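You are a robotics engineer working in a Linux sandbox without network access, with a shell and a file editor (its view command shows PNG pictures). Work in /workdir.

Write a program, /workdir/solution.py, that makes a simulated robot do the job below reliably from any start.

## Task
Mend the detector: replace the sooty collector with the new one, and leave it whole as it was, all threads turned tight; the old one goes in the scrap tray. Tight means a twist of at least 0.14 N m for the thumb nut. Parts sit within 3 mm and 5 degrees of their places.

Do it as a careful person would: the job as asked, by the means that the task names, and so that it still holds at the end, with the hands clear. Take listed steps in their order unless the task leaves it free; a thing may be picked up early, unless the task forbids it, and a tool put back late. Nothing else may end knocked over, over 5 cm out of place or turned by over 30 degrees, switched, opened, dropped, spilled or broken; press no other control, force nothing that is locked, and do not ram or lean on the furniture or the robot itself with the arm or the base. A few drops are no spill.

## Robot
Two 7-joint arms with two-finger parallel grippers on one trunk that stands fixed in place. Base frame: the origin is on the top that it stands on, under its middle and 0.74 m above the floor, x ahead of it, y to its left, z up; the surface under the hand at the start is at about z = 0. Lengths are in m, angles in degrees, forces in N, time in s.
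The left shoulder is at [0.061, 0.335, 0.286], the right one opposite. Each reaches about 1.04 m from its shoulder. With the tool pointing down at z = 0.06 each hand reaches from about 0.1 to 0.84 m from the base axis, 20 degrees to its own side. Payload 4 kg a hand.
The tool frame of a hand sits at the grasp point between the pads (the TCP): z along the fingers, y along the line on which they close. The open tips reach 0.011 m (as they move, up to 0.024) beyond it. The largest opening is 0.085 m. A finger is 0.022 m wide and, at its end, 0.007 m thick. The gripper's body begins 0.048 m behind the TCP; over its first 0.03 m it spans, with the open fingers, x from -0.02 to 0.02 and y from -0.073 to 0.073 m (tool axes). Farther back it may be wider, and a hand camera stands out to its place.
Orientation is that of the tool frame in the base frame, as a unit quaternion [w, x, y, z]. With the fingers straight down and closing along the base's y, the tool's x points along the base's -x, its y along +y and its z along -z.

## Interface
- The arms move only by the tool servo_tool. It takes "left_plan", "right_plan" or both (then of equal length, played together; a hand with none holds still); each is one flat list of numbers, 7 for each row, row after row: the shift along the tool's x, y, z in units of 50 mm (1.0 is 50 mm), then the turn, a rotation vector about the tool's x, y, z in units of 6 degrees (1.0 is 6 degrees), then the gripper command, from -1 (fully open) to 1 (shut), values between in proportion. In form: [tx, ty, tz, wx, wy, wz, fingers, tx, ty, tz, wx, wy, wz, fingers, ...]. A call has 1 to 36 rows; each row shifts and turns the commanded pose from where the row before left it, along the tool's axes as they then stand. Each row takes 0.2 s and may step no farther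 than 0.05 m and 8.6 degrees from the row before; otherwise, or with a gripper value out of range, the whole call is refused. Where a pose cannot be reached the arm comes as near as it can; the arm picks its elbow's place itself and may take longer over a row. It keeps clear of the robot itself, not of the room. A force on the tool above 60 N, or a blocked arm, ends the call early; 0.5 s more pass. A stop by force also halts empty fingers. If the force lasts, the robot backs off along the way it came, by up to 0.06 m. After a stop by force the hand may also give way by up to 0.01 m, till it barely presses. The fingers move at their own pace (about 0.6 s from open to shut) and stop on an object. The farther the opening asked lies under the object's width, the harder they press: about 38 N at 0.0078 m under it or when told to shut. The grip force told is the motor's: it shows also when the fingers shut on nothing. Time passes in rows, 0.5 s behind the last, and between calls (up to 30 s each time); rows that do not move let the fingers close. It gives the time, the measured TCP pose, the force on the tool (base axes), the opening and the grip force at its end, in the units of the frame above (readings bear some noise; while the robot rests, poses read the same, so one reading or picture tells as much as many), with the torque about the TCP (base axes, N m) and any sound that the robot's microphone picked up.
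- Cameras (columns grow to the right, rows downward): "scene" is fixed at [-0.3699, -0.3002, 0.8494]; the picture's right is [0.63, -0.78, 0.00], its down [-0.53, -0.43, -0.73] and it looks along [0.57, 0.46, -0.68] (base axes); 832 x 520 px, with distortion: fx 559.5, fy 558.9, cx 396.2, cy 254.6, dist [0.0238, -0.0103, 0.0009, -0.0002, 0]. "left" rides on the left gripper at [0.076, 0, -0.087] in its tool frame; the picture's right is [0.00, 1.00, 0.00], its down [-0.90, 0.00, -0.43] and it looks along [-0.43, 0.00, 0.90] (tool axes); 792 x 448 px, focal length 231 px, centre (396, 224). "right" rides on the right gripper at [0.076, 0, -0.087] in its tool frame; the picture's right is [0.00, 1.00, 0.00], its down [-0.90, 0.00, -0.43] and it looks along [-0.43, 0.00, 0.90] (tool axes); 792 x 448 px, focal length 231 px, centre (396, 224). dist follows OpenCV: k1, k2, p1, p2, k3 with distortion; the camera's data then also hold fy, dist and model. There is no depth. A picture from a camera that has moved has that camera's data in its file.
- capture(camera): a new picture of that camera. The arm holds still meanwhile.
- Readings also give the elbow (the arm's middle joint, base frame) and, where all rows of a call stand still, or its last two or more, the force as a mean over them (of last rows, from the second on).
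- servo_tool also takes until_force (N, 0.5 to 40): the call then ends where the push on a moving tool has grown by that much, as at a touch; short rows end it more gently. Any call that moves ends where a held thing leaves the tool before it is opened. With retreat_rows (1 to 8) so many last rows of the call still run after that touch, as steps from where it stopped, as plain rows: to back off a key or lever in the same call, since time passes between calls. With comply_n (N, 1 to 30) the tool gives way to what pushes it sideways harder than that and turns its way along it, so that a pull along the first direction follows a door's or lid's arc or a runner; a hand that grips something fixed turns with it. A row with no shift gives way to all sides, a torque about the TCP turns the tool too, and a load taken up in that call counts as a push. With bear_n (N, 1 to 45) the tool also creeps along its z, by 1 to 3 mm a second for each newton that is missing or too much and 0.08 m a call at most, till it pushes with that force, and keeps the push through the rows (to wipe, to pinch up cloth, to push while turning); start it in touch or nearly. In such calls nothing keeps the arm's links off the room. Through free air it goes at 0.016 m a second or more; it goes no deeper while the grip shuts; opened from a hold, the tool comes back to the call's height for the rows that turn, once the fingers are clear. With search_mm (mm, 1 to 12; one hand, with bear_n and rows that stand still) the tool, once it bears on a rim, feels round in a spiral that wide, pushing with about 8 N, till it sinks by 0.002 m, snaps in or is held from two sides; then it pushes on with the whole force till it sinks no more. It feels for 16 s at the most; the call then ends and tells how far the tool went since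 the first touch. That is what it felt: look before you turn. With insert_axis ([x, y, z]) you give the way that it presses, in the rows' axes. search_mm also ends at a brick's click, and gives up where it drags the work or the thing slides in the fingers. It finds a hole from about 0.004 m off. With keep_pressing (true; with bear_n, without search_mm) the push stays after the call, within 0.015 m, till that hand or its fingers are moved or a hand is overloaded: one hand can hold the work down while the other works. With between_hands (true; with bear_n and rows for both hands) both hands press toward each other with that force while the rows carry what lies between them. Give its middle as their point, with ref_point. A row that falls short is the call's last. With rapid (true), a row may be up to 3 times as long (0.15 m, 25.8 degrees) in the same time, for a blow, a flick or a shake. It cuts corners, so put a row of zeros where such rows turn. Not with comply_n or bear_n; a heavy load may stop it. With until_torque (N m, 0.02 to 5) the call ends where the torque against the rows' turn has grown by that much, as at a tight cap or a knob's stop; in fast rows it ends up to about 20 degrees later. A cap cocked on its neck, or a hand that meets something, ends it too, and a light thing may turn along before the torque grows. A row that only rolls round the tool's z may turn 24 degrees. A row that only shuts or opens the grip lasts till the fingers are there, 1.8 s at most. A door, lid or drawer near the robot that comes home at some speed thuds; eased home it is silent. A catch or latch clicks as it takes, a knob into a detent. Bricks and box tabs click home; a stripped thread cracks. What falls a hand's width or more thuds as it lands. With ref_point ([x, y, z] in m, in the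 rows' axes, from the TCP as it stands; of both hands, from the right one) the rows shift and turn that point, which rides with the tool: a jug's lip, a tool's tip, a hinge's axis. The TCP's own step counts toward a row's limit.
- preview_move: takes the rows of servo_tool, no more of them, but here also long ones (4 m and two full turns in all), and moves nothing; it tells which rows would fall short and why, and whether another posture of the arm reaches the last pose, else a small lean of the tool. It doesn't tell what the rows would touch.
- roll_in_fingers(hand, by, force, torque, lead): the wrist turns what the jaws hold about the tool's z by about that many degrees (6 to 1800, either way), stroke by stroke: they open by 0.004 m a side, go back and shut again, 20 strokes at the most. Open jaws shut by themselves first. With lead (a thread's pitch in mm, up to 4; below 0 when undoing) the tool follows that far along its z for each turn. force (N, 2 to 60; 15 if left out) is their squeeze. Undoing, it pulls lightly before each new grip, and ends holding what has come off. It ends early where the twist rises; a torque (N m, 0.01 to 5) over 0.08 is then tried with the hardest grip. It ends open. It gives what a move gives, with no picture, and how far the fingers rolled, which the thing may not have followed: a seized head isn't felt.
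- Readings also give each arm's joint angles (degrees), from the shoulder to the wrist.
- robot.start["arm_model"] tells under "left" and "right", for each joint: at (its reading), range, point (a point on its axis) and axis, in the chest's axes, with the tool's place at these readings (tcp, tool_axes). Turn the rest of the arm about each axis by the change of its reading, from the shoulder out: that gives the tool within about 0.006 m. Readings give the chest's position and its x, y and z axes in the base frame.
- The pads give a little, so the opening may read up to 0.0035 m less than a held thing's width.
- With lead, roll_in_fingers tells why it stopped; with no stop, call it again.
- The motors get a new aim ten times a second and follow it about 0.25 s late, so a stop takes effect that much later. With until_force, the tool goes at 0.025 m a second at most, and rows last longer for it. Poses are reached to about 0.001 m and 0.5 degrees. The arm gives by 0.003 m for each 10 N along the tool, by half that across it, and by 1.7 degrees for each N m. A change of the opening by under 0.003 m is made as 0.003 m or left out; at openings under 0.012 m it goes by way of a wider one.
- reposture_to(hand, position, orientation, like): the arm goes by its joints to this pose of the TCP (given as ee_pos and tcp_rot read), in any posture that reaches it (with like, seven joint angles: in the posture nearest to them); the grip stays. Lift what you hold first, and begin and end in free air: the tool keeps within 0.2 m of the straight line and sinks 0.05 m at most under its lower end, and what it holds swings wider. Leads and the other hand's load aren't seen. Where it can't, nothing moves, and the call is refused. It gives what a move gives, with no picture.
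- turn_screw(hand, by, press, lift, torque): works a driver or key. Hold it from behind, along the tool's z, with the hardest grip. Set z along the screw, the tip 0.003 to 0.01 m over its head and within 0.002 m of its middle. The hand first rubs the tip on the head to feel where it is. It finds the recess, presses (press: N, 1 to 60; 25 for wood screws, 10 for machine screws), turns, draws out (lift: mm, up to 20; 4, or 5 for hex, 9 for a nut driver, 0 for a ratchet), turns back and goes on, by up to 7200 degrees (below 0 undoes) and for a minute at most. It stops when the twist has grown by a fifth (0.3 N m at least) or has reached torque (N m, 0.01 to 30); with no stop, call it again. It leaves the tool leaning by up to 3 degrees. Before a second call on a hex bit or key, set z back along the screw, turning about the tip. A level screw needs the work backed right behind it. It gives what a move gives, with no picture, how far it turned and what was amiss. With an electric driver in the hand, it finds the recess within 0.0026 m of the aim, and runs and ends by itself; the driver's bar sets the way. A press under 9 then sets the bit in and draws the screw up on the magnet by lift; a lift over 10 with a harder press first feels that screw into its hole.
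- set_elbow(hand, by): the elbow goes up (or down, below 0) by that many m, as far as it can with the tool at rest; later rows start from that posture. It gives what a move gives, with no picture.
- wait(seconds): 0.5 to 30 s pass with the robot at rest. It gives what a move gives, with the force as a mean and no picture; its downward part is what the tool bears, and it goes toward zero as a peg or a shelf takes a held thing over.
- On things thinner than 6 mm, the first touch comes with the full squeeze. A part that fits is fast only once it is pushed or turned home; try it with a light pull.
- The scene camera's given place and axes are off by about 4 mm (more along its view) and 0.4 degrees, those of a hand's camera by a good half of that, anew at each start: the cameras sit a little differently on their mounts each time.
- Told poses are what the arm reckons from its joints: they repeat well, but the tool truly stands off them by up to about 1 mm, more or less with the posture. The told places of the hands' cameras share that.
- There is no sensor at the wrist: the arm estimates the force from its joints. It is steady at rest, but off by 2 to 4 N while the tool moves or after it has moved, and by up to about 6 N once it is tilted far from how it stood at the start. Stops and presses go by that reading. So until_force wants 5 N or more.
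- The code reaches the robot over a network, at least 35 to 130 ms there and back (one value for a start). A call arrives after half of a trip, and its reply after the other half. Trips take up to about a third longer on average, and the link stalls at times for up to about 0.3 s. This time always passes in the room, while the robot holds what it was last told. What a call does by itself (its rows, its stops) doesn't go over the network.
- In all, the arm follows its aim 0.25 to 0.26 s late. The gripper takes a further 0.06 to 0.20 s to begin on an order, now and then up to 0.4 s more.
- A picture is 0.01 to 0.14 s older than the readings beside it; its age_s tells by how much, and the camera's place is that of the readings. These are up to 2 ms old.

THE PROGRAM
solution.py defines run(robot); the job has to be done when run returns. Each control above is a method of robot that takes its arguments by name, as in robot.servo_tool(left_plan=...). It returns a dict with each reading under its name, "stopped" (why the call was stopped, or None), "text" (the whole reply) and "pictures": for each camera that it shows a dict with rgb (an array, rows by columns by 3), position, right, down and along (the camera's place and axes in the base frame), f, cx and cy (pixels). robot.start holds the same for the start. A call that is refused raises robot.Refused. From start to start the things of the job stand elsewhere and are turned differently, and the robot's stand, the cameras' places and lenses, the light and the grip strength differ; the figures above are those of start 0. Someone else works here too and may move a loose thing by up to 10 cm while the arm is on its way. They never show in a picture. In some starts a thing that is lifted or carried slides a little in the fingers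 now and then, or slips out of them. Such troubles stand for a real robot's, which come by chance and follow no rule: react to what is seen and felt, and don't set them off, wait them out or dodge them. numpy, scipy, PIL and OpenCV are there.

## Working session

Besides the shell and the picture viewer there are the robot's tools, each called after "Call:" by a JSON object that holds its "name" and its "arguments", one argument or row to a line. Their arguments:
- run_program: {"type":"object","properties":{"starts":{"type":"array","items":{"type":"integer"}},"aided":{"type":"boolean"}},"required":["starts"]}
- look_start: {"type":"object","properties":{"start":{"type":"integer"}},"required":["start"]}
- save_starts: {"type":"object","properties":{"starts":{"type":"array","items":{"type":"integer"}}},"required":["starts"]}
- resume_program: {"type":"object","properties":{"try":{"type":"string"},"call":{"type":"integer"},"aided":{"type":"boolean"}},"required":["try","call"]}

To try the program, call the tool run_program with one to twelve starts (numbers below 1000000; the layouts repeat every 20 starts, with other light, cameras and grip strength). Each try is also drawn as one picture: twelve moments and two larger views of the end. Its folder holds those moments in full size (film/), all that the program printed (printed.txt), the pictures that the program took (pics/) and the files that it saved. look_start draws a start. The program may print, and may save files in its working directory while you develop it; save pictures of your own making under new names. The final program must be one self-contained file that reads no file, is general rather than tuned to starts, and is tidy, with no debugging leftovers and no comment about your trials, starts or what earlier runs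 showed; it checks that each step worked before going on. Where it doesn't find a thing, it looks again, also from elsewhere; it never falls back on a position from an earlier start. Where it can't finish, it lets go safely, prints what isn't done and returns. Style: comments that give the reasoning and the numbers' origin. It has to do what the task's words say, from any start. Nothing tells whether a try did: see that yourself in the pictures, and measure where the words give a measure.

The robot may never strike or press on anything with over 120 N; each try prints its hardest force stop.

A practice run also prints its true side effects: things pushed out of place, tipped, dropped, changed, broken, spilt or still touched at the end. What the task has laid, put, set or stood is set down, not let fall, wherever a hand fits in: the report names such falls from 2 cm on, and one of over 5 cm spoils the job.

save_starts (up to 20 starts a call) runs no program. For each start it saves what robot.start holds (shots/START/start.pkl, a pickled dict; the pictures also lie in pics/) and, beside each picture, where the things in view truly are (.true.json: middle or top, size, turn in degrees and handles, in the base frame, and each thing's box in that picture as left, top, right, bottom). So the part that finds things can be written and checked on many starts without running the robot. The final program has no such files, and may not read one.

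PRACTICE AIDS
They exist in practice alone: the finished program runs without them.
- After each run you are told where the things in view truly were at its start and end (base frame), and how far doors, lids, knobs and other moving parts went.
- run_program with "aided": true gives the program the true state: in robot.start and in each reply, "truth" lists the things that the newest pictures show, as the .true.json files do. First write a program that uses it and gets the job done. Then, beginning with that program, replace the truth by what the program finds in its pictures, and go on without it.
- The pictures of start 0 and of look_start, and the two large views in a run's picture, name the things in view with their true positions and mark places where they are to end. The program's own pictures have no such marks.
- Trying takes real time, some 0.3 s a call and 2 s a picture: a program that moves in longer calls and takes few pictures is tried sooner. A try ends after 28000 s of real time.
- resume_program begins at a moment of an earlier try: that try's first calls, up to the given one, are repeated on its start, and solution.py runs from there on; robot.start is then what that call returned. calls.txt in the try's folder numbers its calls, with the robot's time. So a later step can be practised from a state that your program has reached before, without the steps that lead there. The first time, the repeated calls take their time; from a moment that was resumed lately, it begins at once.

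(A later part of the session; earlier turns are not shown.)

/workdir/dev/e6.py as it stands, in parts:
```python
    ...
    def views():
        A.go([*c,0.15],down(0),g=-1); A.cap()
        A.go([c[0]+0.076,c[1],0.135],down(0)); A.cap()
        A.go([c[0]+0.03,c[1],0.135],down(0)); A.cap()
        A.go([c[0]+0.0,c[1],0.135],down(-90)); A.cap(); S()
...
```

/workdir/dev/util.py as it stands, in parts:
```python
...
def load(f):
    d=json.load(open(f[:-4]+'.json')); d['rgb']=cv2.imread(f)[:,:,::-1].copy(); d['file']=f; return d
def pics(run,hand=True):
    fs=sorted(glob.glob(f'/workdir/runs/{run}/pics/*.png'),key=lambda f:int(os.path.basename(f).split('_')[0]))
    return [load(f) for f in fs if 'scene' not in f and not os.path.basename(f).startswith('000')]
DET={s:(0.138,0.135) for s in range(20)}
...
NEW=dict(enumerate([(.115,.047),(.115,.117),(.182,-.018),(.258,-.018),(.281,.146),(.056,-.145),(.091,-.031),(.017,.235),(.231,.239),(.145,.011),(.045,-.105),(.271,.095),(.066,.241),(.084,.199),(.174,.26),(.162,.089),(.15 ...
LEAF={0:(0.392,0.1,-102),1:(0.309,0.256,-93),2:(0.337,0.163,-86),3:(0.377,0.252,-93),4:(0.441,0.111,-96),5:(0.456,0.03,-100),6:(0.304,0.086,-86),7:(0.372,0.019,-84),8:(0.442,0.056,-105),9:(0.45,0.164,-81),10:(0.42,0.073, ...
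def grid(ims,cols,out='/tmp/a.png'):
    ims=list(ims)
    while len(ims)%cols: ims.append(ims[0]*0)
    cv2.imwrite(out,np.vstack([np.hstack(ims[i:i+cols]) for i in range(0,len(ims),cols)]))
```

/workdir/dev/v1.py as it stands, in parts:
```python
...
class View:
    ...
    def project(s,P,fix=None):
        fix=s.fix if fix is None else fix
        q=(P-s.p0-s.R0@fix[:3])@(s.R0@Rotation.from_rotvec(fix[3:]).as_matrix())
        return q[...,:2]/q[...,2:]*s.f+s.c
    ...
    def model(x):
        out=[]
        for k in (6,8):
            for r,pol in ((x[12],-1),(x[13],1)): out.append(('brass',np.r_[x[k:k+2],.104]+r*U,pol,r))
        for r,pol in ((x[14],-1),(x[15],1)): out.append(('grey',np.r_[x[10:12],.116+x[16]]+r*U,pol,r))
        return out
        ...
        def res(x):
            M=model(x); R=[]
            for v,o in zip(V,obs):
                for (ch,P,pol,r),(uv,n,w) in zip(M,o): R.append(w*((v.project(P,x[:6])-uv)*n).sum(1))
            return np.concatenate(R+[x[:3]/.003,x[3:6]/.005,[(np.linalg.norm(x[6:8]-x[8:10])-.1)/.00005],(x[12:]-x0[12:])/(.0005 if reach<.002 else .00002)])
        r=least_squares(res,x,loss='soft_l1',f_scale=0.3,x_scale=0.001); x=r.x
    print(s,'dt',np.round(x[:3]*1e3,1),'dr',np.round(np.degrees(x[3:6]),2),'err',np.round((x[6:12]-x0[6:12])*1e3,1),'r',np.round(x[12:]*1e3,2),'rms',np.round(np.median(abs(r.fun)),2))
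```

```bash
cd /workdir && python - <<'EOF'
import re
s=open('dev/v1.py').read()
s=s.replace("    print(s,'dt'","""    pv=[]
    for v,o in zip(V,obs):
        def r2(d):
            return np.concatenate([w*((v.project(P+d,x[:6])-uv)*n).sum(1) for (ch,P,pol,r),(uv,n,w) in zip(model(x),o)])
        q=least_squares(r2,np.zeros(3),loss='soft_l1',f_scale=0.3,x_scale=0.001); pv.append((np.round(q.x*1e3,1).tolist(),round(float(np.median(abs(q.fun))),2)))
    print(pv, V[0].f)
    print(s,'dt'""")
open('/tmp/v1b.py','w').write(s)
EOF
python /tmp/v1b.py | cut -c1-200
```

```text
[([-0.0, 0.1, 0.2], 0.17), ([-0.1, -0.0, 0.1], 0.28), ([0.0, -0.0, -0.0], 0.18), ([0.0, 0.0, -0.2], 0.19)] 230.9
1 dt [-1.3  0.2  0.3] dr [-0.06 -0.22 -0.03] err [ 0.1  1.1 -0.3  1.1 -0.1  1.2] r [ 1.072e+01  3.110e+00  1.376e+01  9.280e+00 -1.000e-02] rms 0.21
[([0.1, -0.2, 0.0], 0.19), ([-0.0, 0.1, 0.0], 0.28), ([0.1, 0.0, 0.1], 0.21), ([-0.1, 0.2, -0.2], 0.23)] 230.9
2 dt [-0.4  0.2 -2.3] dr [0.02 0.32 0.08] err [1.2 0.5 1.4 0.5 1.2 0.5] r [10.75  2.71 14.09  9.08  0.07] rms 0.26
[([-0.1, 0.0, 0.2], 0.22), ([-0.0, -0.0, 0.1], 0.32), ([-0.1, -0.0, -0.2], 0.22), ([-0.0, -0.0, -0.1], 0.24)] 230.9
3 dt [-1.3 -0.9  2.6] dr [-0.4   0.07  0.04] err [1.1 0.1 0.6 0.1 1.  0.2] r [10.74  2.75 13.86  9.02  0.29] rms 0.27
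[([0.4, 0.1, -0.3], 0.19), ([-0.1, 0.2, 0.3], 0.28), ([-0.2, -0.0, -0.1], 0.25), ([-0.0, -0.2, -0.0], 0.3)] 230.9
4 dt [ 1.3 -0.3  5.5] dr [-0.15  0.16  0.02] err [-0.2  1.7 -0.1  1.7 -0.1  1.8] r [10.77  2.81 14.12  9.08  0.04] rms 0.28
[([0.0, 0.1, 0.0], 0.23), ([-0.2, 0.0, 0.0], 0.31), ([0.1, -0.0, 0.1], 0.22), ([0.1, 0.0, -0.1], 0.25)] 230.9
5 dt [-1.2  1.7  0.4] dr [ 0.19 -0.07 -0.  ] err [1.3 0.1 1.3 0.1 1.2 0.2] r [10.82  2.68 14.27  8.89  0.58] rms 0.26
[([-0.0, -0.0, -0.0], 0.15), ([-0.1, 0.2, 0.1], 0.27), ([-0.0, -0.2, 0.1], 0.17), ([0.1, 0.1, -0.1], 0.17)] 230.9
6 dt [ 0.7  0.  -6.8] dr [ 0.08 -0.1  -0.05] err [2.1 0.2 1.7 0.2 1.9 0.2] r [10.74  3.01 13.93  9.29  0.23] rms 0.21
[([-0.1, 0.1, 0.1], 0.16), ([0.0, -0.1, -0.2], 0.19), ([-0.1, -0.0, -0.2], 0.14), ([0.0, -0.1, 0.3], 0.16)] 230.9
7 dt [-0.5  0.5 -3.6] dr [-0.03  0.02  0.01] err [0.9 1.  0.6 1.  0.8 1. ] r [10.68  3.23 14.08  9.35 -0.04] rms 0.16
[([-0.1, 0.0, 0.3], 0.2), ([-0.1, -0.0, 0.0], 0.25), ([0.0, -0.0, -0.3], 0.19), ([-0.1, 0.0, 0.1], 0.19)] 230.9
8 dt [-1.5  1.3 -1.1] dr [ 0.13 -0.09 -0.02] err [ 0.6 -1.   0.1 -1.   0.4 -1. ] r [10.76  2.81 14.05  9.09  0.29] rms 0.21
[([0.0, -0.1, 0.0], 0.15), ([0.0, 0.0, -0.0], 0.23), ([0.0, -0.0, -0.0], 0.16), ([-0.1, 0.0, 0.1], 0.2)] 230.9
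9 dt [ 0.6 -0.9 -5.9] dr [-0.08  0.14  0.05] err [-2.2  0.5 -2.   0.5 -2.1  0.4] r [10.71  3.05 14.11  9.29  0.08] rms 0.17
[([0.1, -0.1, 0.1], 0.25), ([-0.1, 0.1, 0.1], 0.31), ([0.2, 0.1, 0.3], 0.24), ([-0.0, 0.2, -0.3], 0.25)] 230.9
10 dt [0.8 1.2 0.6] dr [-0.13  0.18  0.05] err [-0.3  0.6 -0.6  0.6 -0.5  0.8] r [10.82  2.62 14.01  8.91  0.59] rms 0.29
[([-0.3, -0.5, 0.4], 0.17), ([0.1, 0.1, -0.1], 0.24), ([0.2, 0.0, 0.2], 0.18), ([-0.2, 0.5, -0.1], 0.19)] 230.9
18 dt [ 1.6  3.6 -0.2] dr [0.63 0.14 0.23] err [ 0.   1.2 -0.3  1.2 -0.2  1. ] r [10.73  2.92 14.04  9.28  0.24] rms 0.3
[([-0.1, 0.0, 0.0], 0.16), ([0.0, -0.1, -0.0], 0.19), ([-0.0, 0.1, 0.0], 0.16), ([0.1, -0.1, 0.0], 0.18)] 230.9
19 dt [-0.2  0.8 -3.8] dr [0.02 0.35 0.06] err [-0.2 -0.3 -0.4 -0.3 -0.3 -0.3] r [10.69  3.19 14.06  9.35 -0.07] rms 0.16
```

```bash
cd /workdir; cat dev/e10.py; cut -c1-260 runs/012_start0/printed.txt | head -70
```

```text
import time
def run(robot):
    A=Arm(robot,'right'); A.g=gcmd(0.06)
    c=np.array([0.138,0.135])
    def grip(g):
        A.servo([[0]*6+[g]])
    def T(n,k=0): return [t for t in A.o['truth'] if n in t['name']]
    def S(t,n=['plate']): show(A.o,'right',t); truth(A.o,n)
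    A.go(A.cp+[0,0,0.02]); A.sync()
    A.go([0.34,-0.219,0.025],down(-90),step=0.01); grip(1); S('grip'); A.go([0.34,-0.219,0.16],down(-90)); S('lift')
    A.go([*c,0.15],down(-90)); S('over'); t=T('plate')[0]
    xy=A.p[:2]+c-t['centre'][:2]
    A.go([*xy,0.145]); A.go([*xy,0.1],step=0.003,until_force=8); grip(gcmd(0.06)); S('rel')
    A.go([*c,0.16])
    def bring(x,y,sy,yaw):
        A.go([*A.cp[:2],0.16],g=gcmd(0.04),quiet=1)
        A.go([x,y,0.16],down(0),g=gcmd(0.04),quiet=1); A.go([x,y,0.04],quiet=1); A.go([x,y,0.026],step=0.01); grip(1); A.go([x,y,0.16],quiet=1)
        A.go([0.138,sy,0.16],down(yaw),quiet=1);A.go([0.138,sy,0.132],down(yaw)); A.cap(); S('over',['nut'])
        A.go([0.138,sy,0.112],step=0.002,until_force=6); S('touch',['nut'])
    bring(0.22,-0.019,0.185,0)
    for i in range(5):
        t0=time.time()
        o=A.upd(robot.roll_in_fingers(hand='right',by=1800,lead=1.0,torque=0.25,force=15)); S('roll',['nut']); print(time.time()-t0)
        if o['stopped']: break
    print(o['text'])
    A.sync(); A.cap(); A.go(A.cp+[0,0,0.03],down(0)); A.sync()
    bring(0.221,-0.069,0.085,30)
    for i in range(24):
        t0=time.time()
        A.servo([[0]*6+[1]]+[[0,0,0,0,0,4,1]]*5,until_torque=0.3); S('stroke %d'%i,['nut'])
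        st=A.o['stopped']
        if st: A.sync()
        A.servo([[0]*6+[gcmd(0.03)]])
        y=np.degrees(np.arctan2(-A.cR[1,0],-A.cR[0,0])); back=(30-y); n=int(np.ceil(back/24))
        A.servo([[0,0,0,0,0,-back/n/6,A.g]]*n+[[0,0,back/360/50,0,0,0,A.g]]); print(time.time()-t0)
        if st: break
    A.go(A.cp+[0,0,0.03]); A.cap(); S('end',['nut'])
go [ 0.3405 -0.2186  0.0388] err [-0.8  0.4  0.7] 0.2 F [0.6, 1.3, 0.3] t 772.1 
go [ 0.34  -0.219  0.025] err [ 0.  -0.4  0. ] 0.1 F [-0.5, 1.6, 1.2] t 773.1 
grip t 774.9 p [0.3402, -0.2191, 0.025] q [-0.001, 0.708, 0.707, 0.001] F [1.0, 1.8, 1.3] M [-0.21, 0.04, -0.01] w 0.042 gf 37.9 stop None []
   T clamp plate [0.34, -0.219, 0.005] [0.128, 0.042, 0.01] -90.0 0 [0.0, 0.01]
go [ 0.34  -0.219  0.16 ] err [-0.6 -0.2 -0.1] 0.1 F [2.9, -0.4, -1.6] t 776.5 
lift t 776.5 p [0.3394, -0.2192, 0.1599] q [-0.001, 0.708, 0.707, 0.0] F [2.9, -0.4, -1.6] M [0.08, 0.38, -0.08] w 0.042 gf 38.4 stop None []
   T clamp plate [0.339, -0.219, 0.14] [0.128, 0.042, 0.01] -90.0 0 [0.135, 0.145]
go [0.138 0.135 0.15 ] err [ 0.4 -1.   1. ] 0.1 F [0.0, -0.1, 1.3] t 779.9 
over t 779.9 p [0.1384, 0.134, 0.151] q [-0.001, 0.708, 0.707, 0.0] F [0.0, -0.1, 1.3] M [0.14, -0.18, 0.09] w 0.042 gf 37.9 stop None []
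   T clamp plate [0.139, 0.134, 0.131] [0.128, 0.042, 0.01] -90.0 0 [0.126, 0.136]
go [0.1374 0.135  0.145 ] err [ 1.1 -0.6  1.1] 0.2 F [1.3, 0.8, 1.8] t 780.7 
go [0.1374 0.135  0.1   ] err [ 0.7 -0.3  5.1] 0.1 F [1.2, -3.6, 6.3] t 784.4 
rel t 785.8 p [0.138, 0.1348, 0.1051] q [-0.001, 0.708, 0.707, 0.0] F [0.8, -1.3, -0.2] M [0.46, 0.16, 0.07] w 0.0604 gf 0.2 stop None []
   T clamp plate [0.138, 0.135, 0.085] [0.128, 0.042, 0.01] -90.0 0 [0.08, 0.09]
go [0.138 0.135 0.16 ] err [ 0.7 -0.6  0.9] 0.1 F [1.4, 2.1, 1.5] t 787.6 
go [ 0.22  -0.019  0.026] err [ 0.  -0.3  0. ] 0.3 F [1.3, 0.8, -0.4] t 794.3 
go [0.138 0.185 0.132] err [0.5 0.2 1.3] 0.3 F [2.5, 1.8, 1.1] t 800.0 
over t 800.0 p [0.1385, 0.1852, 0.1333] q [-0.002, -0.001, 1.0, 0.0] F [2.5, 1.8, 1.1] M [-0.35, 0.32, -0.09] w 0.0212 gf 38.2 stop None []
   T thumb nut [0.138, 0.185, 0.115] [0.022, 0.022, 0.014] -45.0 1 [0.107, 0.122]
   T thumb nut [0.221, -0.069, 0.007] [0.022, 0.022, 0.014] -45.0 0 [0.0, 0.014]
go [0.138 0.185 0.112] err [0.1 0.1 9.7] 0.3 F [2.4, 1.5, 0.9] t 802.8 stopped in row 10 (right hand): the force on the tool change
touch t 802.8 p [0.1381, 0.1851, 0.1217] q [-0.002, -0.001, 1.0, 0.0] F [2.4, 1.5, 0.9] M [-0.13, 0.38, 0.12] w 0.0212 gf 38.3 stop stopped in row 10 (right hand): the force on the tool changed by as much as was asked; the commanded pose now lies on the row's 
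   T thumb nut [0.138, 0.185, 0.103] [0.022, 0.022, 0.014] -45.0 0 [0.096, 0.11]
   T thumb nut [0.221, -0.069, 0.007] [0.022, 0.022, 0.014] -45.0 0 [0.0, 0.014]
roll t 865.9 p [0.1381, 0.1859, 0.1193] q [0.006, -0.641, 0.767, 0.007] F [1.5, 0.2, 0.5] M [0.04, 0.18, 0.0] w 0.0324 gf 0.1 stop None ['fingers rolled: 1000.0', 'strokes: 6']
   T thumb nut [0.138, 0.185, 0.1] [0.022, 0.022, 0.014] 34.0 0 [0.093, 0.107]
   T thumb nut [0.221, -0.069, 0.007] [0.022, 0.022, 0.014] -45.0 0 [0.0, 0.014]
46.53956484794617
roll t 936.2 p [0.1374, 0.1841, 0.1157] q [0.011, -0.64, 0.768, 0.002] F [1.6, 0.0, 0.9] M [0.09, 0.1, 0.05] w 0.032 gf 0.1 stop None ['fingers rolled: 900.0', 'strokes: 6']
   T thumb nut [0.138, 0.185, 0.098] [0.022, 0.022, 0.014] -145.0 0 [0.091, 0.105]
   T thumb nut [0.221, -0.069, 0.007] [0.022, 0.022, 0.014] -45.0 0 [0.0, 0.014]
46.95447540283203
roll t 986.2 p [0.1372, 0.1846, 0.1142] q [-0.004, 0.975, 0.222, 0.006] F [2.1, 1.2, 0.9] M [0.02, 0.14, -0.07] w 0.032 gf 0.1 stop the twist at the wrist rose to the torque asked for ['fingers rolled: 450.0', 'strokes: 5', 'stopped: the twist at the wrist ros
   T thumb nut [0.138, 0.185, 0.096] [0.022, 0.022, 0.014] 101.0 0 [0.089, 0.103]
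   T thumb nut [0.221, -0.069, 0.007] [0.022, 0.022, 0.014] -45.0 0 [0.0, 0.014]
35.12510538101196
time_s: 986.2
left_ee_pos: [0.4346, 0.4521, 0.3962]
left_tcp_rot: [0.0, -0.001, 1.0, 0.0]
left_ft_force: [-1.4, -1.3, 0.0]
left_mean force: [-1.33, -1.28, 0.04]
left_moment: [0.22, -0.09, -0.07]
left_opening: 0.0852
left_grip_force: 0.0
left_joint angles: [13.2, 12.1, 41.1, 78.9, -8.0, 91.9, -153.2]
left_elbow: [0.151, 0.316, 0.6961]
right_ee_pos: [0.1372, 0.1846, 0.1142]
right_tcp_rot: [-0.004, 0.975, 0.222, 0.006]
right_ft_force: [2.1, 1.2, 0.9]
right_mean force: [1.99, 1.02, 1.03]
right_moment: [0.02, 0.14, -0.07]
right_opening: 0.032
right_grip_force: 0.1
right_joint angles: [78.6, 39.3, -5.0, 87.7, 4.6, 52.5, -59.6]
right_elbow: [0.1182, -0.07, 0.612]
chest position: [0.0001, 0.0, 0.2856]
chest axes: [[1.0, 0.0, 0.0], [0.0, 1.0, 0.0], [0.0, 0.0, 1.0]]
fingers rolled: 450.0
strokes: 5
stopped: the twist at the wrist rose to the torque asked for
go [0.1372 0.1846 0.1442] err [ 0.1 -0.2 -4.9] 26.8 F [1.1, 0.4, 0.7] t 990.4 stopped in row 17 (right hand): the held thing left the tool
go [ 0.221 -0.069  0.026] err [-0.3 -0.2 -0.2] 0.2 F [2.9, -0.2, 0.1] t 996.0 
go [0.138 0.085 0.132] err [ 0.  -0.2  0.1] 0.3 F [3.2, 0.6, 1.4] t 1000.7 
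over t 1000.7 p [0.138, 0.0848, 0.1321] q [0.001, -0.257, 0.966, 0.001] F [3.2, 0.6, 1.4] M [0.11, 0.23, 0.12] w 0.0212 gf 37.6 stop None []
   T thumb nut [0.138, 0.185, 0.097] [0.022, 0.022, 0.014] -145.0 0 [0.09, 0.104]
   T thumb nut [0.138, 0.085, 0.113] [0.022, 0.022, 0.014] -15.0 0 [0.106, 0.12]
go [0.138 0.085 0.112] err [-0.1  0.2  9.5] 0.3 F [2.0, -0.6, 0.7] t 1003.0 stopped in row 7 (right hand): the force on the tool changed
touch t 1003.0 p [0.1379, 0.0852, 0.1215] q [0.001, -0.257, 0.966, 0.001] F [2.0, -0.6, 0.7] M [0.3, 0.17, 0.16] w 0.0212 gf 37.5 stop stopped in row 7 (right hand): the force on the tool changed by as much as was asked; the commanded pose now lies on the row'
   T thumb nut [0.138, 0.185, 0.097] [0.022, 0.022, 0.014] -145.0 0 [0.09, 0.104]
   T thumb nut [0.138, 0.085, 0.103] [0.022, 0.022, 0.014] -15.0 0 [0.096, 0.11]
```

```bash
cd /workdir && cat > src/a_head.py <<'EOF'
"""Replace the sooty collector of the flame detector and put the detector together again.

From the bottom up the detector is: base, lower insulator ring, collector, upper ring, chimney,
clamp plate and two thumb nuts. One hand takes it apart down to the collector, stands the parts on
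bare table, sets the old collector into the scrap tray and builds the stack up again on the new one.
All places come from the camera on that hand. Lengths are in m and angles in degrees.
"""
from dataclasses import dataclass, field

import cv2
import numpy as np
from scipy import ndimage
from scipy.optimize import least_squares
from scipy.spatial.transform import Rotation

UP = np.array([0.0, 0.0, 1.0])


class Failure(Exception):
    """A step that could not be done; the text says which."""


def turn(axis, degrees):
    return Rotation.from_euler(axis, degrees, degrees=True).as_matrix()


def heading(degrees):
    """The level unit vectors at these angles from the base's x."""
    a = np.radians(degrees)
    return np.stack([np.cos(a), np.sin(a), np.zeros_like(a)], axis=-1)


def wrap(degrees, period=360.0):
    return (degrees + period / 2) % period - period / 2


def at_height(point, z):
    return np.array([point[0], point[1], z])


def apart(a, b):
    """The distance of two points as seen from above."""
    return float(np.hypot(a[0] - b[0], a[1] - b[1]))

EOF
cat > src/b_parts.py <<'EOF'

# ------------------------------------------------------------------------------------------------
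# The parts. Sizes were measured with the hand camera and the jaws; heights count from a part's foot.
# ------------------------------------------------------------------------------------------------

@dataclass(frozen=True)
class Kind:
    name: str
    height: float
    radius: float      # of its widest section (the plate: half its width)
    width: float       # what the jaws read when they hold it
    grip: float        # height of the TCP when it is held; the tips reach 0.023 below the TCP
    seat: float        # height of its foot above the table when it is in place on the detector
    channel: str       # the colour channel in which it stands out
    rims: tuple = ()   # circles on its top face: (radius, +1 if it gets brighter outward, else -1)


NUT = Kind("thumb nut", 0.014, 0.011, 0.0216, 0.0265, 0.090, "brass", ((0.003, 1), (0.0107, -1)))
PLATE = Kind("clamp plate", 0.010, 0.021, 0.042, 0.0245, 0.080, "brass")
CHIMNEY = Kind("chimney", 0.066, 0.022, 0.028, 0.068, 0.050, "grey", ((0.0093, 1), (0.014, -1)))
RING = Kind("insulator ring", 0.014, 0.015, 0.0292, 0.026, 0.059, "grey", ((0.0085, 1), (0.015, -1)))
COLLECTOR = Kind("collector", 0.044, 0.013, 0.0152, 0.046, 0.048, "grey", ((0.0052, 1), (0.008, -1)))

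PLATE_SIZE = np.array([0.128, 0.042])
STUD_OFFSET = 0.050                       # each stud from the detector's axis
TRAY_SIZE, TRAY_RIM, TRAY_FLOOR = np.array([0.130, 0.100]), 0.026, 0.004

EOF
cat > src/c_vision.py <<'EOF'

# ------------------------------------------------------------------------------------------------
# Seeing. There is no depth, but every part has a flat top at a known height, so pictures are
# resampled onto level planes, where its rims are true circles of known size.
# ------------------------------------------------------------------------------------------------

class Patch:
    """A level grid of points around a centre; rows run along y, columns along x."""

    def __init__(self, centre, half, step):
        self.step = step
        n = int(np.ceil(half / step))
        self.origin = np.array(centre[:2], float) - n * step
        line = np.arange(2 * n + 1) * step
        self.xy = np.stack(np.meshgrid(line, line), axis=-1) + self.origin

    def at(self, z):
        return np.dstack([self.xy, np.full(self.xy.shape[:2], z)])

    def lookup(self, grid, points):
        """The values of a grid over this patch at the nearest cells to these points."""
        cell = np.clip(np.rint((points[..., :2] - self.origin) / self.step), 0, len(grid) - 1).astype(int)
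        return grid[cell[..., 1], cell[..., 0]]

    def disc(self, radius):
        size = 2 * int(round(radius / self.step)) + 1
        return cv2.getStructuringElement(cv2.MORPH_ELLIPSE, (size, size))


class View:
    """A picture of the hand camera. `mount` is how the camera truly sits against its told place:
    a shift and a rotation vector in the camera's axes, one array shared by all views of a hand."""

    def __init__(self, picture, mount, table_colour=None):
        rgb = picture["rgb"].astype(np.float32)
        # The grey table fills most of the upper half of a picture, so it sets white and exposure.
        self.table_colour = np.median(rgb[:220], axis=(0, 1)) if table_colour is None else table_colour
        r, g, b = np.moveaxis(rgb / self.table_colour.astype(np.float32), 2, 0)
        self.channels = {"grey": (r + g + b) / 3, "brass": (r + g) / 2 - b, "red": r - g}
        self.told = np.array(picture["position"], float)
        axes = np.array([picture["right"], picture["down"], picture["along"]]).T
        self.axes = Rotation.from_matrix(axes).as_matrix()
        self.focal, self.centre = picture["f"], np.array([picture["cx"], picture["cy"]])
        self.mount = mount

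    @property
    def eye(self):
        return self.told + self.axes @ self.mount[:3]

    def project(self, points):
        q = (points - self.eye) @ (self.axes @ Rotation.from_rotvec(self.mount[3:]).as_matrix())
        return q[..., :2] / np.maximum(q[..., 2:], 1e-3) * self.focal + self.centre

    def sample(self, channel, points):
        """A channel at a 2-D array of points; NaN where they lie outside the picture."""
        uv = self.project(points).astype(np.float32)
        return cv2.remap(self.channels[channel], uv[..., 0], uv[..., 1], cv2.INTER_CUBIC,
                         borderMode=cv2.BORDER_CONSTANT, borderValue=np.nan)

    def pixel(self, point):
        """The width of a pixel at this point."""
        return float(np.linalg.norm(point - self.eye)) / self.focal


def rim_score(view, kind, foot, patch):
    """For each point of the patch, from -1 to 1: how well an upright part there would match."""
    top = foot + kind.height
    flat = view.sample(kind.channel, patch.at(top))
    gap = max(0.0012, 0.9 * view.pixel(at_height(view.eye, top)))   # far enough to span the blur
    directions = heading(np.arange(0, 360, 18.0))[:, :2]

    def shifted(offset):
        move = np.float32([[1, 0, offset[0] / patch.step], [0, 1, offset[1] / patch.step]])
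        return cv2.warpAffine(flat, move, flat.shape[::-1], flags=cv2.INTER_LINEAR | cv2.WARP_INVERSE_MAP,
                              borderMode=cv2.BORDER_REPLICATE)

    score = np.zeros_like(flat)
    for radius, sign in kind.rims:
        for direction in directions:
            step = shifted((radius + gap) * direction) - shifted((radius - gap) * direction)
            # Saturating at a tenth of the table's brightness keeps one glint from outvoting the rest.
            score += np.nan_to_num(np.tanh(sign * step / 0.1))
    return score / (len(kind.rims) * len(directions))


def peaks(score, patch, count, spacing=0.012):
    """The highest local maxima as (score, point)."""
    rows, cols = np.nonzero(score >= cv2.dilate(score, patch.disc(spacing)))
    best = np.argsort(-score[rows, cols])[:count]
    return [(float(score[rows[i], cols[i]]), patch.xy[rows[i], cols[i]]) for i in best]


def find_rectangle(mask, patch, size):
    """Where a rectangle is best filled by the mask and clear of it all round: (score, point, yaw)."""
    border = 0.012
    local = Patch((0, 0), np.hypot(*size) / 2 + 2 * border, patch.step).xy
    best = (-1.0, None, None)
    for yaw in np.arange(0, 180, 4.0):
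        outside = (np.abs(local @ turn("z", yaw)[:2, :2]) - size / 2).max(axis=-1)
        inner, outer = outside < 0, (outside > border / 2) & (outside < 1.5 * border)
        kernel = (inner / inner.sum() - outer / outer.sum()).astype(np.float32)
        score = cv2.filter2D(mask.astype(np.float32), -1, kernel, borderType=cv2.BORDER_CONSTANT)
        cell = np.unravel_index(score.argmax(), score.shape)
        if score[cell] > best[0]:
            best = (float(score[cell]), patch.xy[cell], yaw)
    return best


def tinted(view, patch, z, channel, sign):
    """Where the plane at height z is strongly coloured: blue plate, red tray."""
    points = patch.at(z)
    with np.errstate(invalid="ignore"):
        return sign * view.sample(channel, points) > 0.6 * view.sample("grey", points) + 0.05


def outline(kind, view, place):
    """The edges of a part at place = (x, y, foot, yaw): points, outward normals and signs."""
    centre, top = at_height(place, place[2]), place[2] + kind.height
    if kind.rims:
        normals = heading(np.arange(0, 360, 7.5))
        points = [at_height(centre, top) + radius * normals for radius, _ in kind.rims]
        signs = np.repeat([sign for _, sign in kind.rims], len(normals))
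        return np.vstack(points), np.tile(normals, (len(points), 1)), signs
    points, normals = [], []
    for quarter, count in enumerate((10, 24, 10, 24)):
        normal, along = heading(place[3] + 90.0 * quarter), heading(place[3] + 90.0 * quarter + 90)
        out, length = np.roll(PLATE_SIZE, quarter) / 2
        middle = centre + out * normal
        # The plate's sides are blue too: where one faces the camera, blue ends at its lower edge.
        middle[2] = place[2] if normal @ (view.eye - middle) > 0 else top
        points.append(middle + np.linspace(-0.9, 0.9, count)[:, None] * length * along)
        normals.append(np.tile(normal, (count, 1)))
    return np.vstack(points), np.vstack(normals), np.ones(68)


class Edges:
    """The picture's edges next to a part's outline, looked for within `reach` across it."""

    def __init__(self, view, kind, place, reach):
        self.view, self.kind = view, kind
        points, normals, signs = outline(kind, view, place)
        step, margin = 0.0001, 8
        offsets = np.arange(-round(reach / step) - margin, round(reach / step) + margin + 1) * step
        profiles = view.sample(kind.channel, points[:, None] + offsets[:, None] * normals[:, None])
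        slopes = np.nan_to_num(ndimage.gaussian_filter1d(profiles, 3, axis=1, order=1, mode="nearest"))
        slopes = (slopes * signs[:, None])[:, margin:-margin]
        best = slopes.argmax(axis=1)
        found = points + offsets[best + margin, None] * normals
        self.pixels = view.project(found)
        tangents = view.project(found + step * np.cross(UP, normals)) - self.pixels
        self.across = tangents[:, ::-1] * [1, -1] / np.maximum(np.linalg.norm(tangents, axis=1), 1e-9)[:, None]
        self.outward = np.sign(((view.project(found + step * normals) - self.pixels) * self.across).sum(axis=1))
        self.signs = signs
        # An edge counts in full from 8 % of the table's brightness a pixel; grain makes about 2 %.
        contrast = slopes.max(axis=1) / step * view.pixel(points[0])
        self.weights = np.clip(contrast / 0.08, 0, 1) * ((best > 0) & (best < slopes.shape[1] - 1))

    def misses(self, place, bloom):
        """In pixels. Blur makes bright faces look wider all round, by `bloom` pixels."""
        gaps = ((self.view.project(outline(self.kind, self.view, place)[0]) - self.pixels) * self.across).sum(axis=1)
        return gaps - bloom * self.signs * self.outward


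def fit(views, kind, place, foot_doubt=0.0002):
    """Refine place = (x, y, foot, yaw) on the edges. Returns it and the share of edges that agree."""
    start = np.array([*place, 0.0])
    doubt = np.array([0.02, 0.02, foot_doubt, 20.0, 0.3])
    x = start
    for reach in (0.002, 0.0012) if kind.rims else (0.006, 0.003, 0.0012):
        edges = [Edges(view, kind, x[:4], reach) for view in views]

        def residuals(v):
            return np.concatenate([e.weights * e.misses(v[:4], v[4]) for e in edges] + [(v - start) / doubt])

        x = least_squares(residuals, x, loss="soft_l1", f_scale=0.3, x_scale=doubt).x
    return x[:4], float(np.mean([e.weights * (np.abs(e.misses(x[:4], x[4])) < 0.7) for e in edges]))


def calibrate(views, centre, yaw):
    """Fit the camera's mount together with the places of both nuts and the chimney.

    Turning the hand about the vertical shows the mount's sideways error; the studs' known
    distance gives the scale and with it the camera's height. Returns the three places and the
    share of edges that agree.
    """
    kinds, mount = (NUT, NUT, CHIMNEY), views[0].mount
    spots = [centre + side * STUD_OFFSET * heading(yaw)[:2] for side in (-1, 1, 0)]
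    # Each picture alone first, as the raw mount may be off by more than an edge search reaches.
    edges = []
    for view in views:
        for kind, spot in zip(kinds, spots):
            patch = Patch(spot, 0.014 + kind.radius, 0.001)
            score = rim_score(view, kind, kind.seat, patch)
            score[np.linalg.norm(patch.xy - spot, axis=-1) > 0.014] = -1
            seen, _ = fit([view], kind, (*peaks(score, patch, 1)[0][1], kind.seat, 0), foot_doubt=0.004)
            edges.append(Edges(view, kind, seen, 0.0012))

    def places(x):
        return [(*x[6 + 2 * i:8 + 2 * i], kind.seat, 0) for i, kind in enumerate(kinds)]

    def misses(x):
        mount[:] = x[:6]
        return [e.misses(places(x)[i % 3], x[12]) for i, e in enumerate(edges)]

    def residuals(x):
        span = np.linalg.norm(x[6:8] - x[8:10]) - 2 * STUD_OFFSET
        priors = np.r_[x[:3] / 0.004, x[3:6] / 0.005, span / 0.00005, x[12] / 0.3]
        return np.concatenate([e.weights * m for e, m in zip(edges, misses(x))] + [priors])

    x = least_squares(residuals, np.r_[mount, np.ravel(spots), 0], loss="soft_l1", f_scale=0.3,
                      x_scale=np.r_[np.full(12, 0.001), 0.3]).x
    agree = np.mean([e.weights * (np.abs(m) < 0.7) for e, m in zip(edges, misses(x))])
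    return [np.array(place) for place in places(x)], float(agree)


def bare_table(view, patch, seed):
    """Where the picture shows smooth grey table that hangs together with the cells in `seed`."""
    grey = cv2.GaussianBlur(view.channels["grey"], (0, 0), 1.2)
    slope = np.hypot(cv2.Sobel(grey, cv2.CV_32F, 1, 0), cv2.Sobel(grey, cv2.CV_32F, 0, 1)) / 8
    tint = cv2.GaussianBlur(np.hypot(view.channels["brass"], view.channels["red"]), (0, 0), 1.5)
    # Shadows and sheen change the table by under 2 % a pixel; the gripper is under 40 % as bright.
    view.channels["smooth"] = np.float32((slope < 0.02 * np.maximum(grey, 0.7)) & (tint < 0.15) & (grey > 0.4))
    with np.errstate(invalid="ignore"):
        smooth = np.uint8(view.sample("smooth", patch.at(0.0)) > 0.5)
    # Opening cuts the narrow necks through which the table would leak into other pale faces.
    _, labels = cv2.connectedComponents(cv2.morphologyEx(smooth, cv2.MORPH_OPEN, patch.disc(0.010)))
    return np.isin(labels, np.unique(labels[seed])) & (labels > 0)

EOF
cat > dev/v2.py <<'EOF'
import sys; sys.path.insert(0,'/workdir/dev')
from util import *
for f in ('a_head','b_parts','c_vision'): exec(open(f'/workdir/src/{f}.py').read())
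import time
ims=[]
for s in (1,2,3,4,5,6,7,8,9,10,18,19):
    t0=time.time()
    P=pics(f'016_start{s}'); m=np.zeros(6); O=View(P[0],m); V=[View(p,m,O.table_colour) for p in P[-4:]]
    room=Patch((0.15,0),0.45,0.003)
    sc,c,yaw=find_rectangle(tinted(O,room,0.088,'brass',-1),room,PLATE_SIZE)
    st,ct,yt=find_rectangle(tinted(O,room,TRAY_RIM,'red',1),room,TRAY_SIZE)
    pl,ag=calibrate(V,c,yaw)
    print(s,'plate',round(sc,2),np.round((c-DET[s])*1e3),yaw,'tray',round(st,2),ct.round(3),yt,'cal',np.round(m[:3]*1e3,1),np.degrees(m[3:]).round(2),np.round((pl[2][:2]-DET[s])*1e3,1),round(ag,2),end=' ')
    print('plate',[(np.round((f[:2]-pl[2][:2])*1e3,1).tolist(),round(f[2]*1e3,1),round(f[3],1),round(a,2)) for f,a in [fit([v],PLATE,(*c,0.08,yaw),0.003) for v in V[:2]]])
    pa=Patch((0.15,0.03),0.3,0.0015)
    S=[rim_score(v,COLLECTOR,0,pa) for v in [O]+V]
    tot=sum(np.maximum(x,0)**2 for x in S)
    print('    coll',[(round(a,2),int(np.linalg.norm(p-NEW[s])*1e3)) for a,p in peaks(tot,pa,4)],'single',[round(float(cv2.dilate(x,pa.disc(0.004))[tuple(np.rint((np.array(NEW[s])-pa.origin)/pa.step).astype(int)[::-1])]),2) for x in S],'ov',[(round(a,2),int(np.linalg.norm(p-NEW[s])*1e3)) for a,p in peaks(S[0],pa,3)],round(time.time()-t0,1))
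    d=np.abs((room.xy-c)@turn('z',yaw)[:2,:2])-[0.09,0.035]; d=d.max(-1)
    bare=bare_table(O,room,(d>0)&(d<0.02))
    im=np.nan_to_num(O.sample('grey',room.at(0)))*110; im=np.clip(np.dstack([im,im+40*bare,im]),0,255).astype(np.uint8)
    lx,ly,la=LEAF[s]; q=np.array([[.21,.0965],[-.21,.0965],[-.21,-.0965],[.21,-.0965]])@turn('z',la)[:2,:2].T+[lx,ly]
    cv2.polylines(im,[np.int32((q-room.origin)/room.step)],1,(0,0,255))
    ims.append(cv2.resize(im,None,fx=1.3,fy=1.3))
grid(ims,4)
EOF
python dev/v2.py
```

```text
1 plate 0.65 [1. 3.] 88.0 tray 0.94 [ 0.018 -0.159] 92.0 cal [-1.4 -0.2  0.3] [-0.21 -0.18 -0.03] [-0.1  1.2] 0.82 plate [([0.3, -0.2], np.float64(80.5), np.float64(89.7), 0.69), ([0.1, -1.0], np.float64(79.6), np.float64(89.7), 0.9)]
    coll [(4.79, 1), (0.7, 111), (0.52, 144), (0.51, 252)] single [0.99, 1.0, 0.99, 0.98, 1.0] ov [(0.99, 1), (0.71, 252), (0.62, 229)] 1.0
2 plate 0.6 [-0. -3.] 92.0 tray 0.98 [ 0.12  -0.162] 88.0 cal [-0.6  0.1 -3.1] [-0.01  0.37  0.14] [1.2 0.5] 0.84 plate [([-0.0, -0.1], np.float64(81.0), np.float64(90.2), 0.72), ([0.2, -0.2], np.float64(79.9), np.float64(90.1), 0.9)]
    coll [(3.35, 2), (0.5, 97), (0.47, 202), (0.46, 164)] single [0.82, 0.97, 0.99, 1.0, 0.92] ov [(0.82, 1), (0.56, 296), (0.54, 142)] 1.0
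3 plate 0.61 [-0.  3.] 92.0 tray 0.98 [ 0.117 -0.162] 88.0 cal [-1.4 -1.3  2. ] [-0.5   0.1   0.04] [0.9 0.3] 0.79 plate [([0.2, 0.0], np.float64(80.8), np.float64(89.4), 0.6), ([0.2, -0.6], np.float64(79.9), np.float64(89.8), 0.88)]
    coll [(2.4, 0), (0.89, 143), (0.53, 205), (0.51, 260)] single [0.98, 0.34, 0.9, 0.99, 1.0] ov [(0.98, 3), (0.65, 244), (0.54, 224)] 1.0
4 plate 0.61 [-3. -0.] 88.0 tray 0.98 [ 0.183 -0.048] 12.0 cal [ 1.4 -0.6  5.1] [-0.26  0.13  0.02] [-0.1  1.9] 0.83 plate [([-0.1, -0.2], np.float64(81.3), np.float64(89.8), 0.74), ([-0.2, -0.1], np.float64(81.8), np.float64(90.0), 0.88)]
    coll [(4.51, 2), (0.47, 174), (0.44, 294), (0.41, 99)] single [0.99, 0.97, 0.98, 0.97, 1.0] ov [(0.99, 1), (0.62, 152), (0.54, 190)] 1.0
5 plate 0.56 [-0.  2.] 92.0 tray 0.99 [ 0.183 -0.057] 0.0 cal [-1.1  1.5 -0. ] [ 0.12 -0.12 -0.01] [1.2 0.2] 0.76 plate [([-0.4, -0.3], np.float64(81.9), np.float64(89.8), 0.58), ([0.0, -0.3], np.float64(80.6), np.float64(89.9), 0.86)]
    coll [(1.45, 1), (0.49, 193), (0.45, 308), (0.34, 210)] single [0.68, 0.93, 0.34, 0.15, 0.0] ov [(0.68, 1), (0.45, 497), (0.43, 261)] 1.0
6 plate 0.63 [ 6. -3.] 92.0 tray 0.96 [ 0.123 -0.159] 88.0 cal [ 0.9 -0.2 -6.7] [-0.01 -0.18 -0.06] [1.8 0.2] 0.86 plate [([0.0, -0.1], np.float64(80.2), np.float64(89.7), 0.79), ([0.2, -0.7], np.float64(79.1), np.float64(89.8), 0.9)]
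    coll [(2.3, 2), (0.57, 123), (0.54, 250), (0.52, 171)] single [0.97, 0.86, 0.92, 0.2, 0.0] ov [(0.97, 2), (0.71, 171), (0.62, 385)] 1.1
7 plate 0.66 [ 3. -0.] 92.0 tray 0.97 [ 0.12  -0.162] 88.0 cal [-0.5  0.5 -3.5] [-0.02  0.02  0.02] [0.7 1.1] 0.88 plate [([-0.1, 0.0], np.float64(80.3), np.float64(89.9), 0.79), ([0.2, -1.0], np.float64(79.0), np.float64(89.7), 0.91)]
    coll [(3.17, 2), (0.62, 297), (0.59, 465), (0.57, 130)] single [1.0, 0.96, 0.78, 0.42, 0.99] ov [(1.0, 2), (0.79, 297), (0.77, 465)] 1.1
8 plate 0.61 [-0. -0.] 88.0 tray 0.98 [ 0.117 -0.162] 88.0 cal [-1.6  1.1 -1.1] [ 0.04 -0.05 -0.  ] [ 0.3 -0.9] 0.79 plate [([0.2, 0.1], np.float64(80.5), np.float64(89.7), 0.71), ([0.1, -0.7], np.float64(79.3), np.float64(89.6), 0.84)]
    coll [(3.45, 1), (0.74, 309), (0.5, 313), (0.45, 301)] single [1.0, 0.07, 0.98, 0.95, 0.98] ov [(1.0, 1), (0.54, 394), (0.53, 315)] 1.1
9 plate 0.61 [-0. -3.] 92.0 tray 0.96 [ 0.12  -0.162] 88.0 cal [ 0.5 -1.  -5.9] [-0.08  0.15  0.06] [-2.1  0.5] 0.89 plate [([-0.1, -0.1], np.float64(80.2), np.float64(90.1), 0.8), ([0.2, -0.5], np.float64(79.1), np.float64(90.1), 0.91)]
    coll [(4.49, 2), (0.65, 248), (0.6, 252), (0.54, 226)] single [0.8, 0.98, 1.0, 0.99, 0.95] ov [(0.8, 2), (0.68, 351), (0.63, 349)] 1.1
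10 plate 0.58 [-3.  1.] 88.0 tray 0.97 [ 0.177 -0.021] 84.0 cal [ 0.8  0.4 -0.3] [-0.37  0.19  0.06] [-0.5  0.8] 0.72 plate [([-0.1, -0.2], np.float64(81.9), np.float64(89.5), 0.56), ([0.2, -0.1], np.float64(82.0), np.float64(89.9), 0.82)]
    coll [(0.41, 3), (0.36, 434), (0.34, 367), (0.33, 382)] single [0.64, 0.06, 0.09, 0.13, 0.0] ov [(0.64, 3), (0.59, 434), (0.53, 367)] 1.0
18 plate 0.64 [-3. -3.] 92.0 tray 0.97 [ 0.117 -0.165] 88.0 cal [ 1.9  3.4 -0.2] [0.56 0.03 0.9 ] [-0.2  1.1] 0.77 plate [([-0.7, -0.3], np.float64(81.1), np.float64(89.0), 0.78), ([0.2, 0.1], np.float64(79.5), np.float64(89.2), 0.91)]
    coll [(3.02, 2), (0.55, 305), (0.48, 294), (0.45, 179)] single [0.67, 0.96, 0.87, 0.48, 0.88] ov [(0.99, 4), (0.74, 305), (0.62, 356)] 1.1
19 plate 0.66 [1. 0.] 88.0 tray 0.96 [0.081 0.159] 88.0 cal [-0.2  0.9 -3.8] [0.05 0.35 0.08] [-0.2 -0.4] 0.88 plate [([-0.1, 2.3], np.float64(80.3), np.float64(89.8), 0.34), ([0.1, 0.6], np.float64(79.0), np.float64(89.8), 0.94)]
    coll [(2.55, 1), (0.56, 101), (0.53, 277), (0.53, 29)] single [0.86, 0.56, 1.0, 1.0, 0.66] ov [(0.86, 1), (0.52, 298), (0.52, 336)] 1.1
```

View /tmp/a.png

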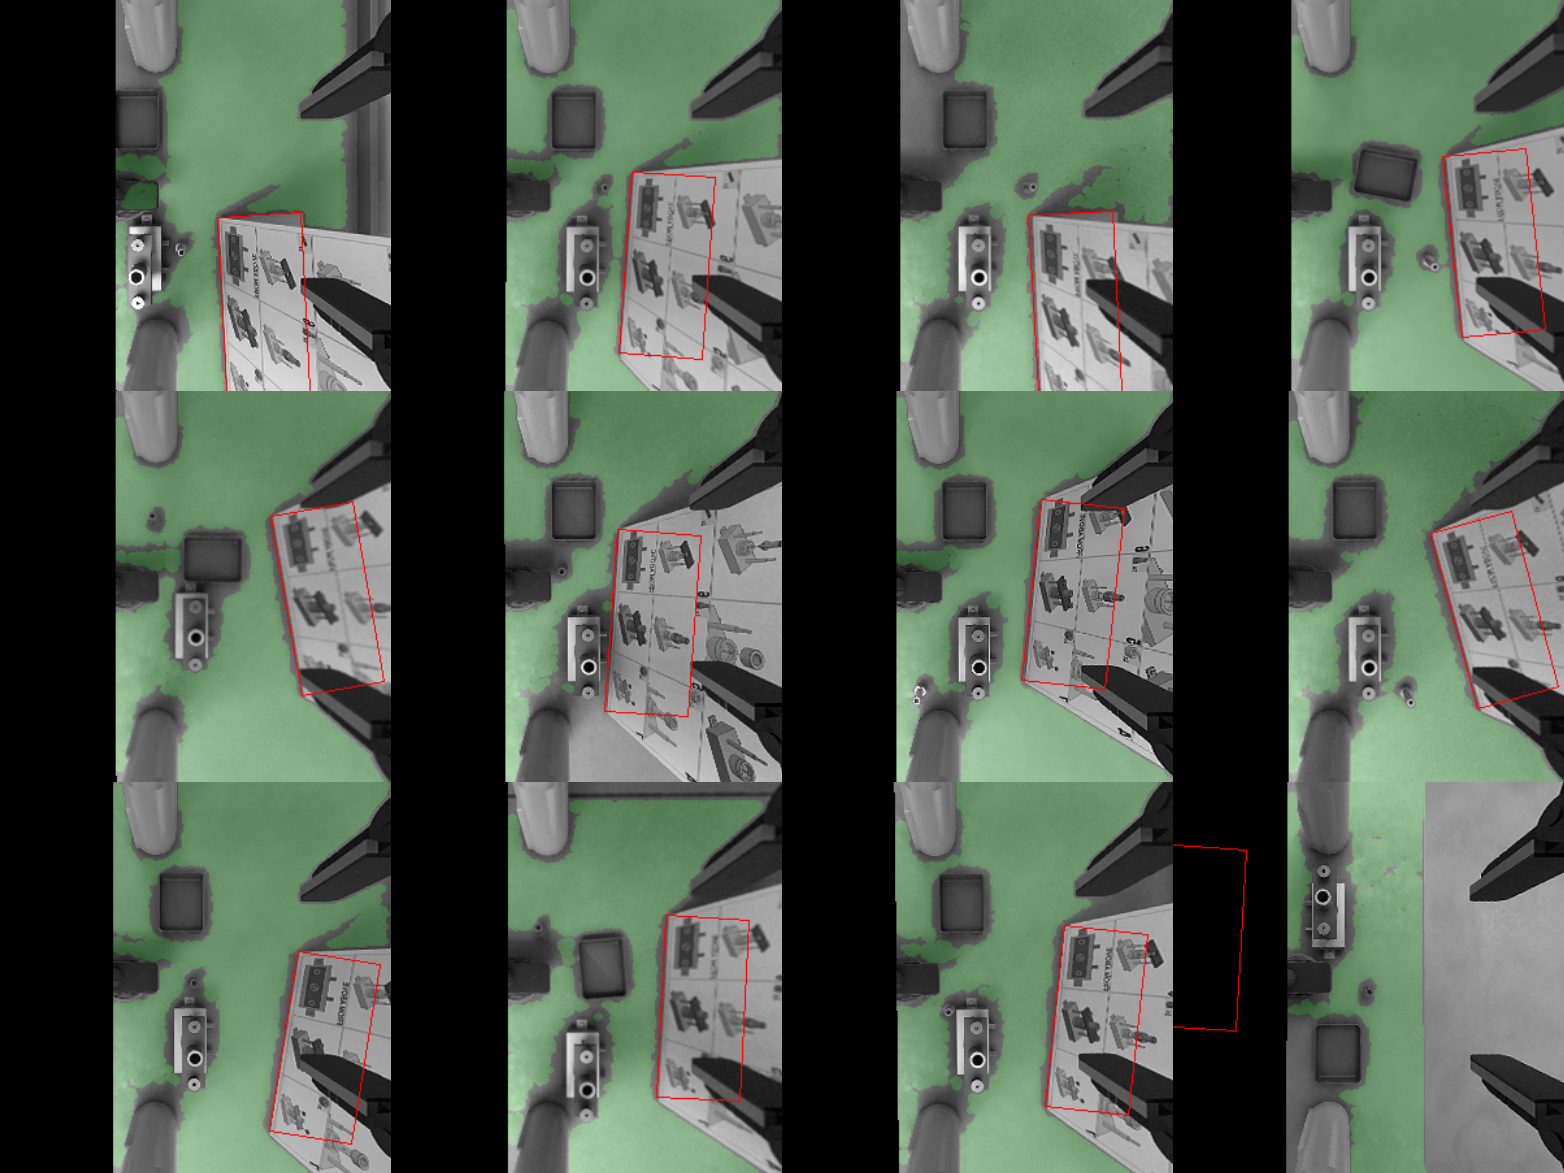

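```bash
cd /workdir && python - <<'EOF'
import sys; sys.path.insert(0,'/workdir/dev')
from util import *
p=load('/workdir/shots/0/pics/000_scene.png'); print({k:v for k,v in p.items() if k not in('rgb',)})
K=np.array([[p['f'],0,p['cx']],[0,p.get('fy',p['f']),p['cy']],[0,0,1]]); R=np.array([p['right'],p['down'],p['along']])
def proj(P):
    q=(np.array(P,float)-p['position'])@R.T
    return cv2.projectPoints(q.reshape(-1,1,3),np.zeros(3),np.zeros(3),K,np.array(p['dist']))[0][:,0]
def back(u,v,y=0):
    d=np.r_[cv2.undistortPoints(np.array([[[u,v]]],float),K,np.array(p['dist']))[0,0],1]@R
    return (p['position']+d*(y-p['position'][1])/d[1]).round(3)
for uv in ((400,395),(330,215),(238,15),(365,435)): print(uv,back(*uv))
im=cv2.resize(p['rgb'][:,:,::-1],None,fx=3,fy=3,interpolation=cv2.INTER_CUBIC)
def box(lo,hi,c=(0,255,0)):
    import itertools
    C=np.array(list(itertools.product(*zip(lo,hi)))); uv=proj(C)*3+1
    for i in range(8):
        for j in range(i):
            if bin(i^j).count('1')==1: cv2.line(im,tuple(uv[i].astype(int)),tuple(uv[j].astype(int)),c,1)
box((-0.085,-0.03,0.085),(0.074,0.03,0.097))
a=np.radians(np.arange(0,360,10))
for c,r,z in (((0,0),0.047,0),((0.061,0.335),0.05,0)):
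    cv2.polylines(im,[np.int32(proj(np.c_[c[0]+r*np.cos(a),c[1]+r*np.sin(a),z+0*a])*3+1)],1,(0,255,255))
cv2.imwrite('/tmp/a.png',im[600:1500,650:1550])
EOF
```

```text
{'position': [-0.3699, -0.3002, 0.8494], 'right': [0.6296, -0.7769, 0.0], 'down': [-0.5279, -0.4278, -0.7337], 'along': [0.57, 0.4619, -0.6795], 'f': 559.5, 'cx': 396.2, 'cy': 254.6, 'fy': 558.9, 'dist': [0.0238, -0.0103, 0.0009, -0.0002, 0], 'model': 'radial', 'age_s': 0.098, 'file': '/workdir/shots/0/pics/000_scene.png'}
(400, 395) [0.01  0.    0.108]
(330, 215) [-0.096  0.     0.527]
(238, 15) [-0.155  0.     0.722]
(365, 435) [-0.072  0.     0.101]
```

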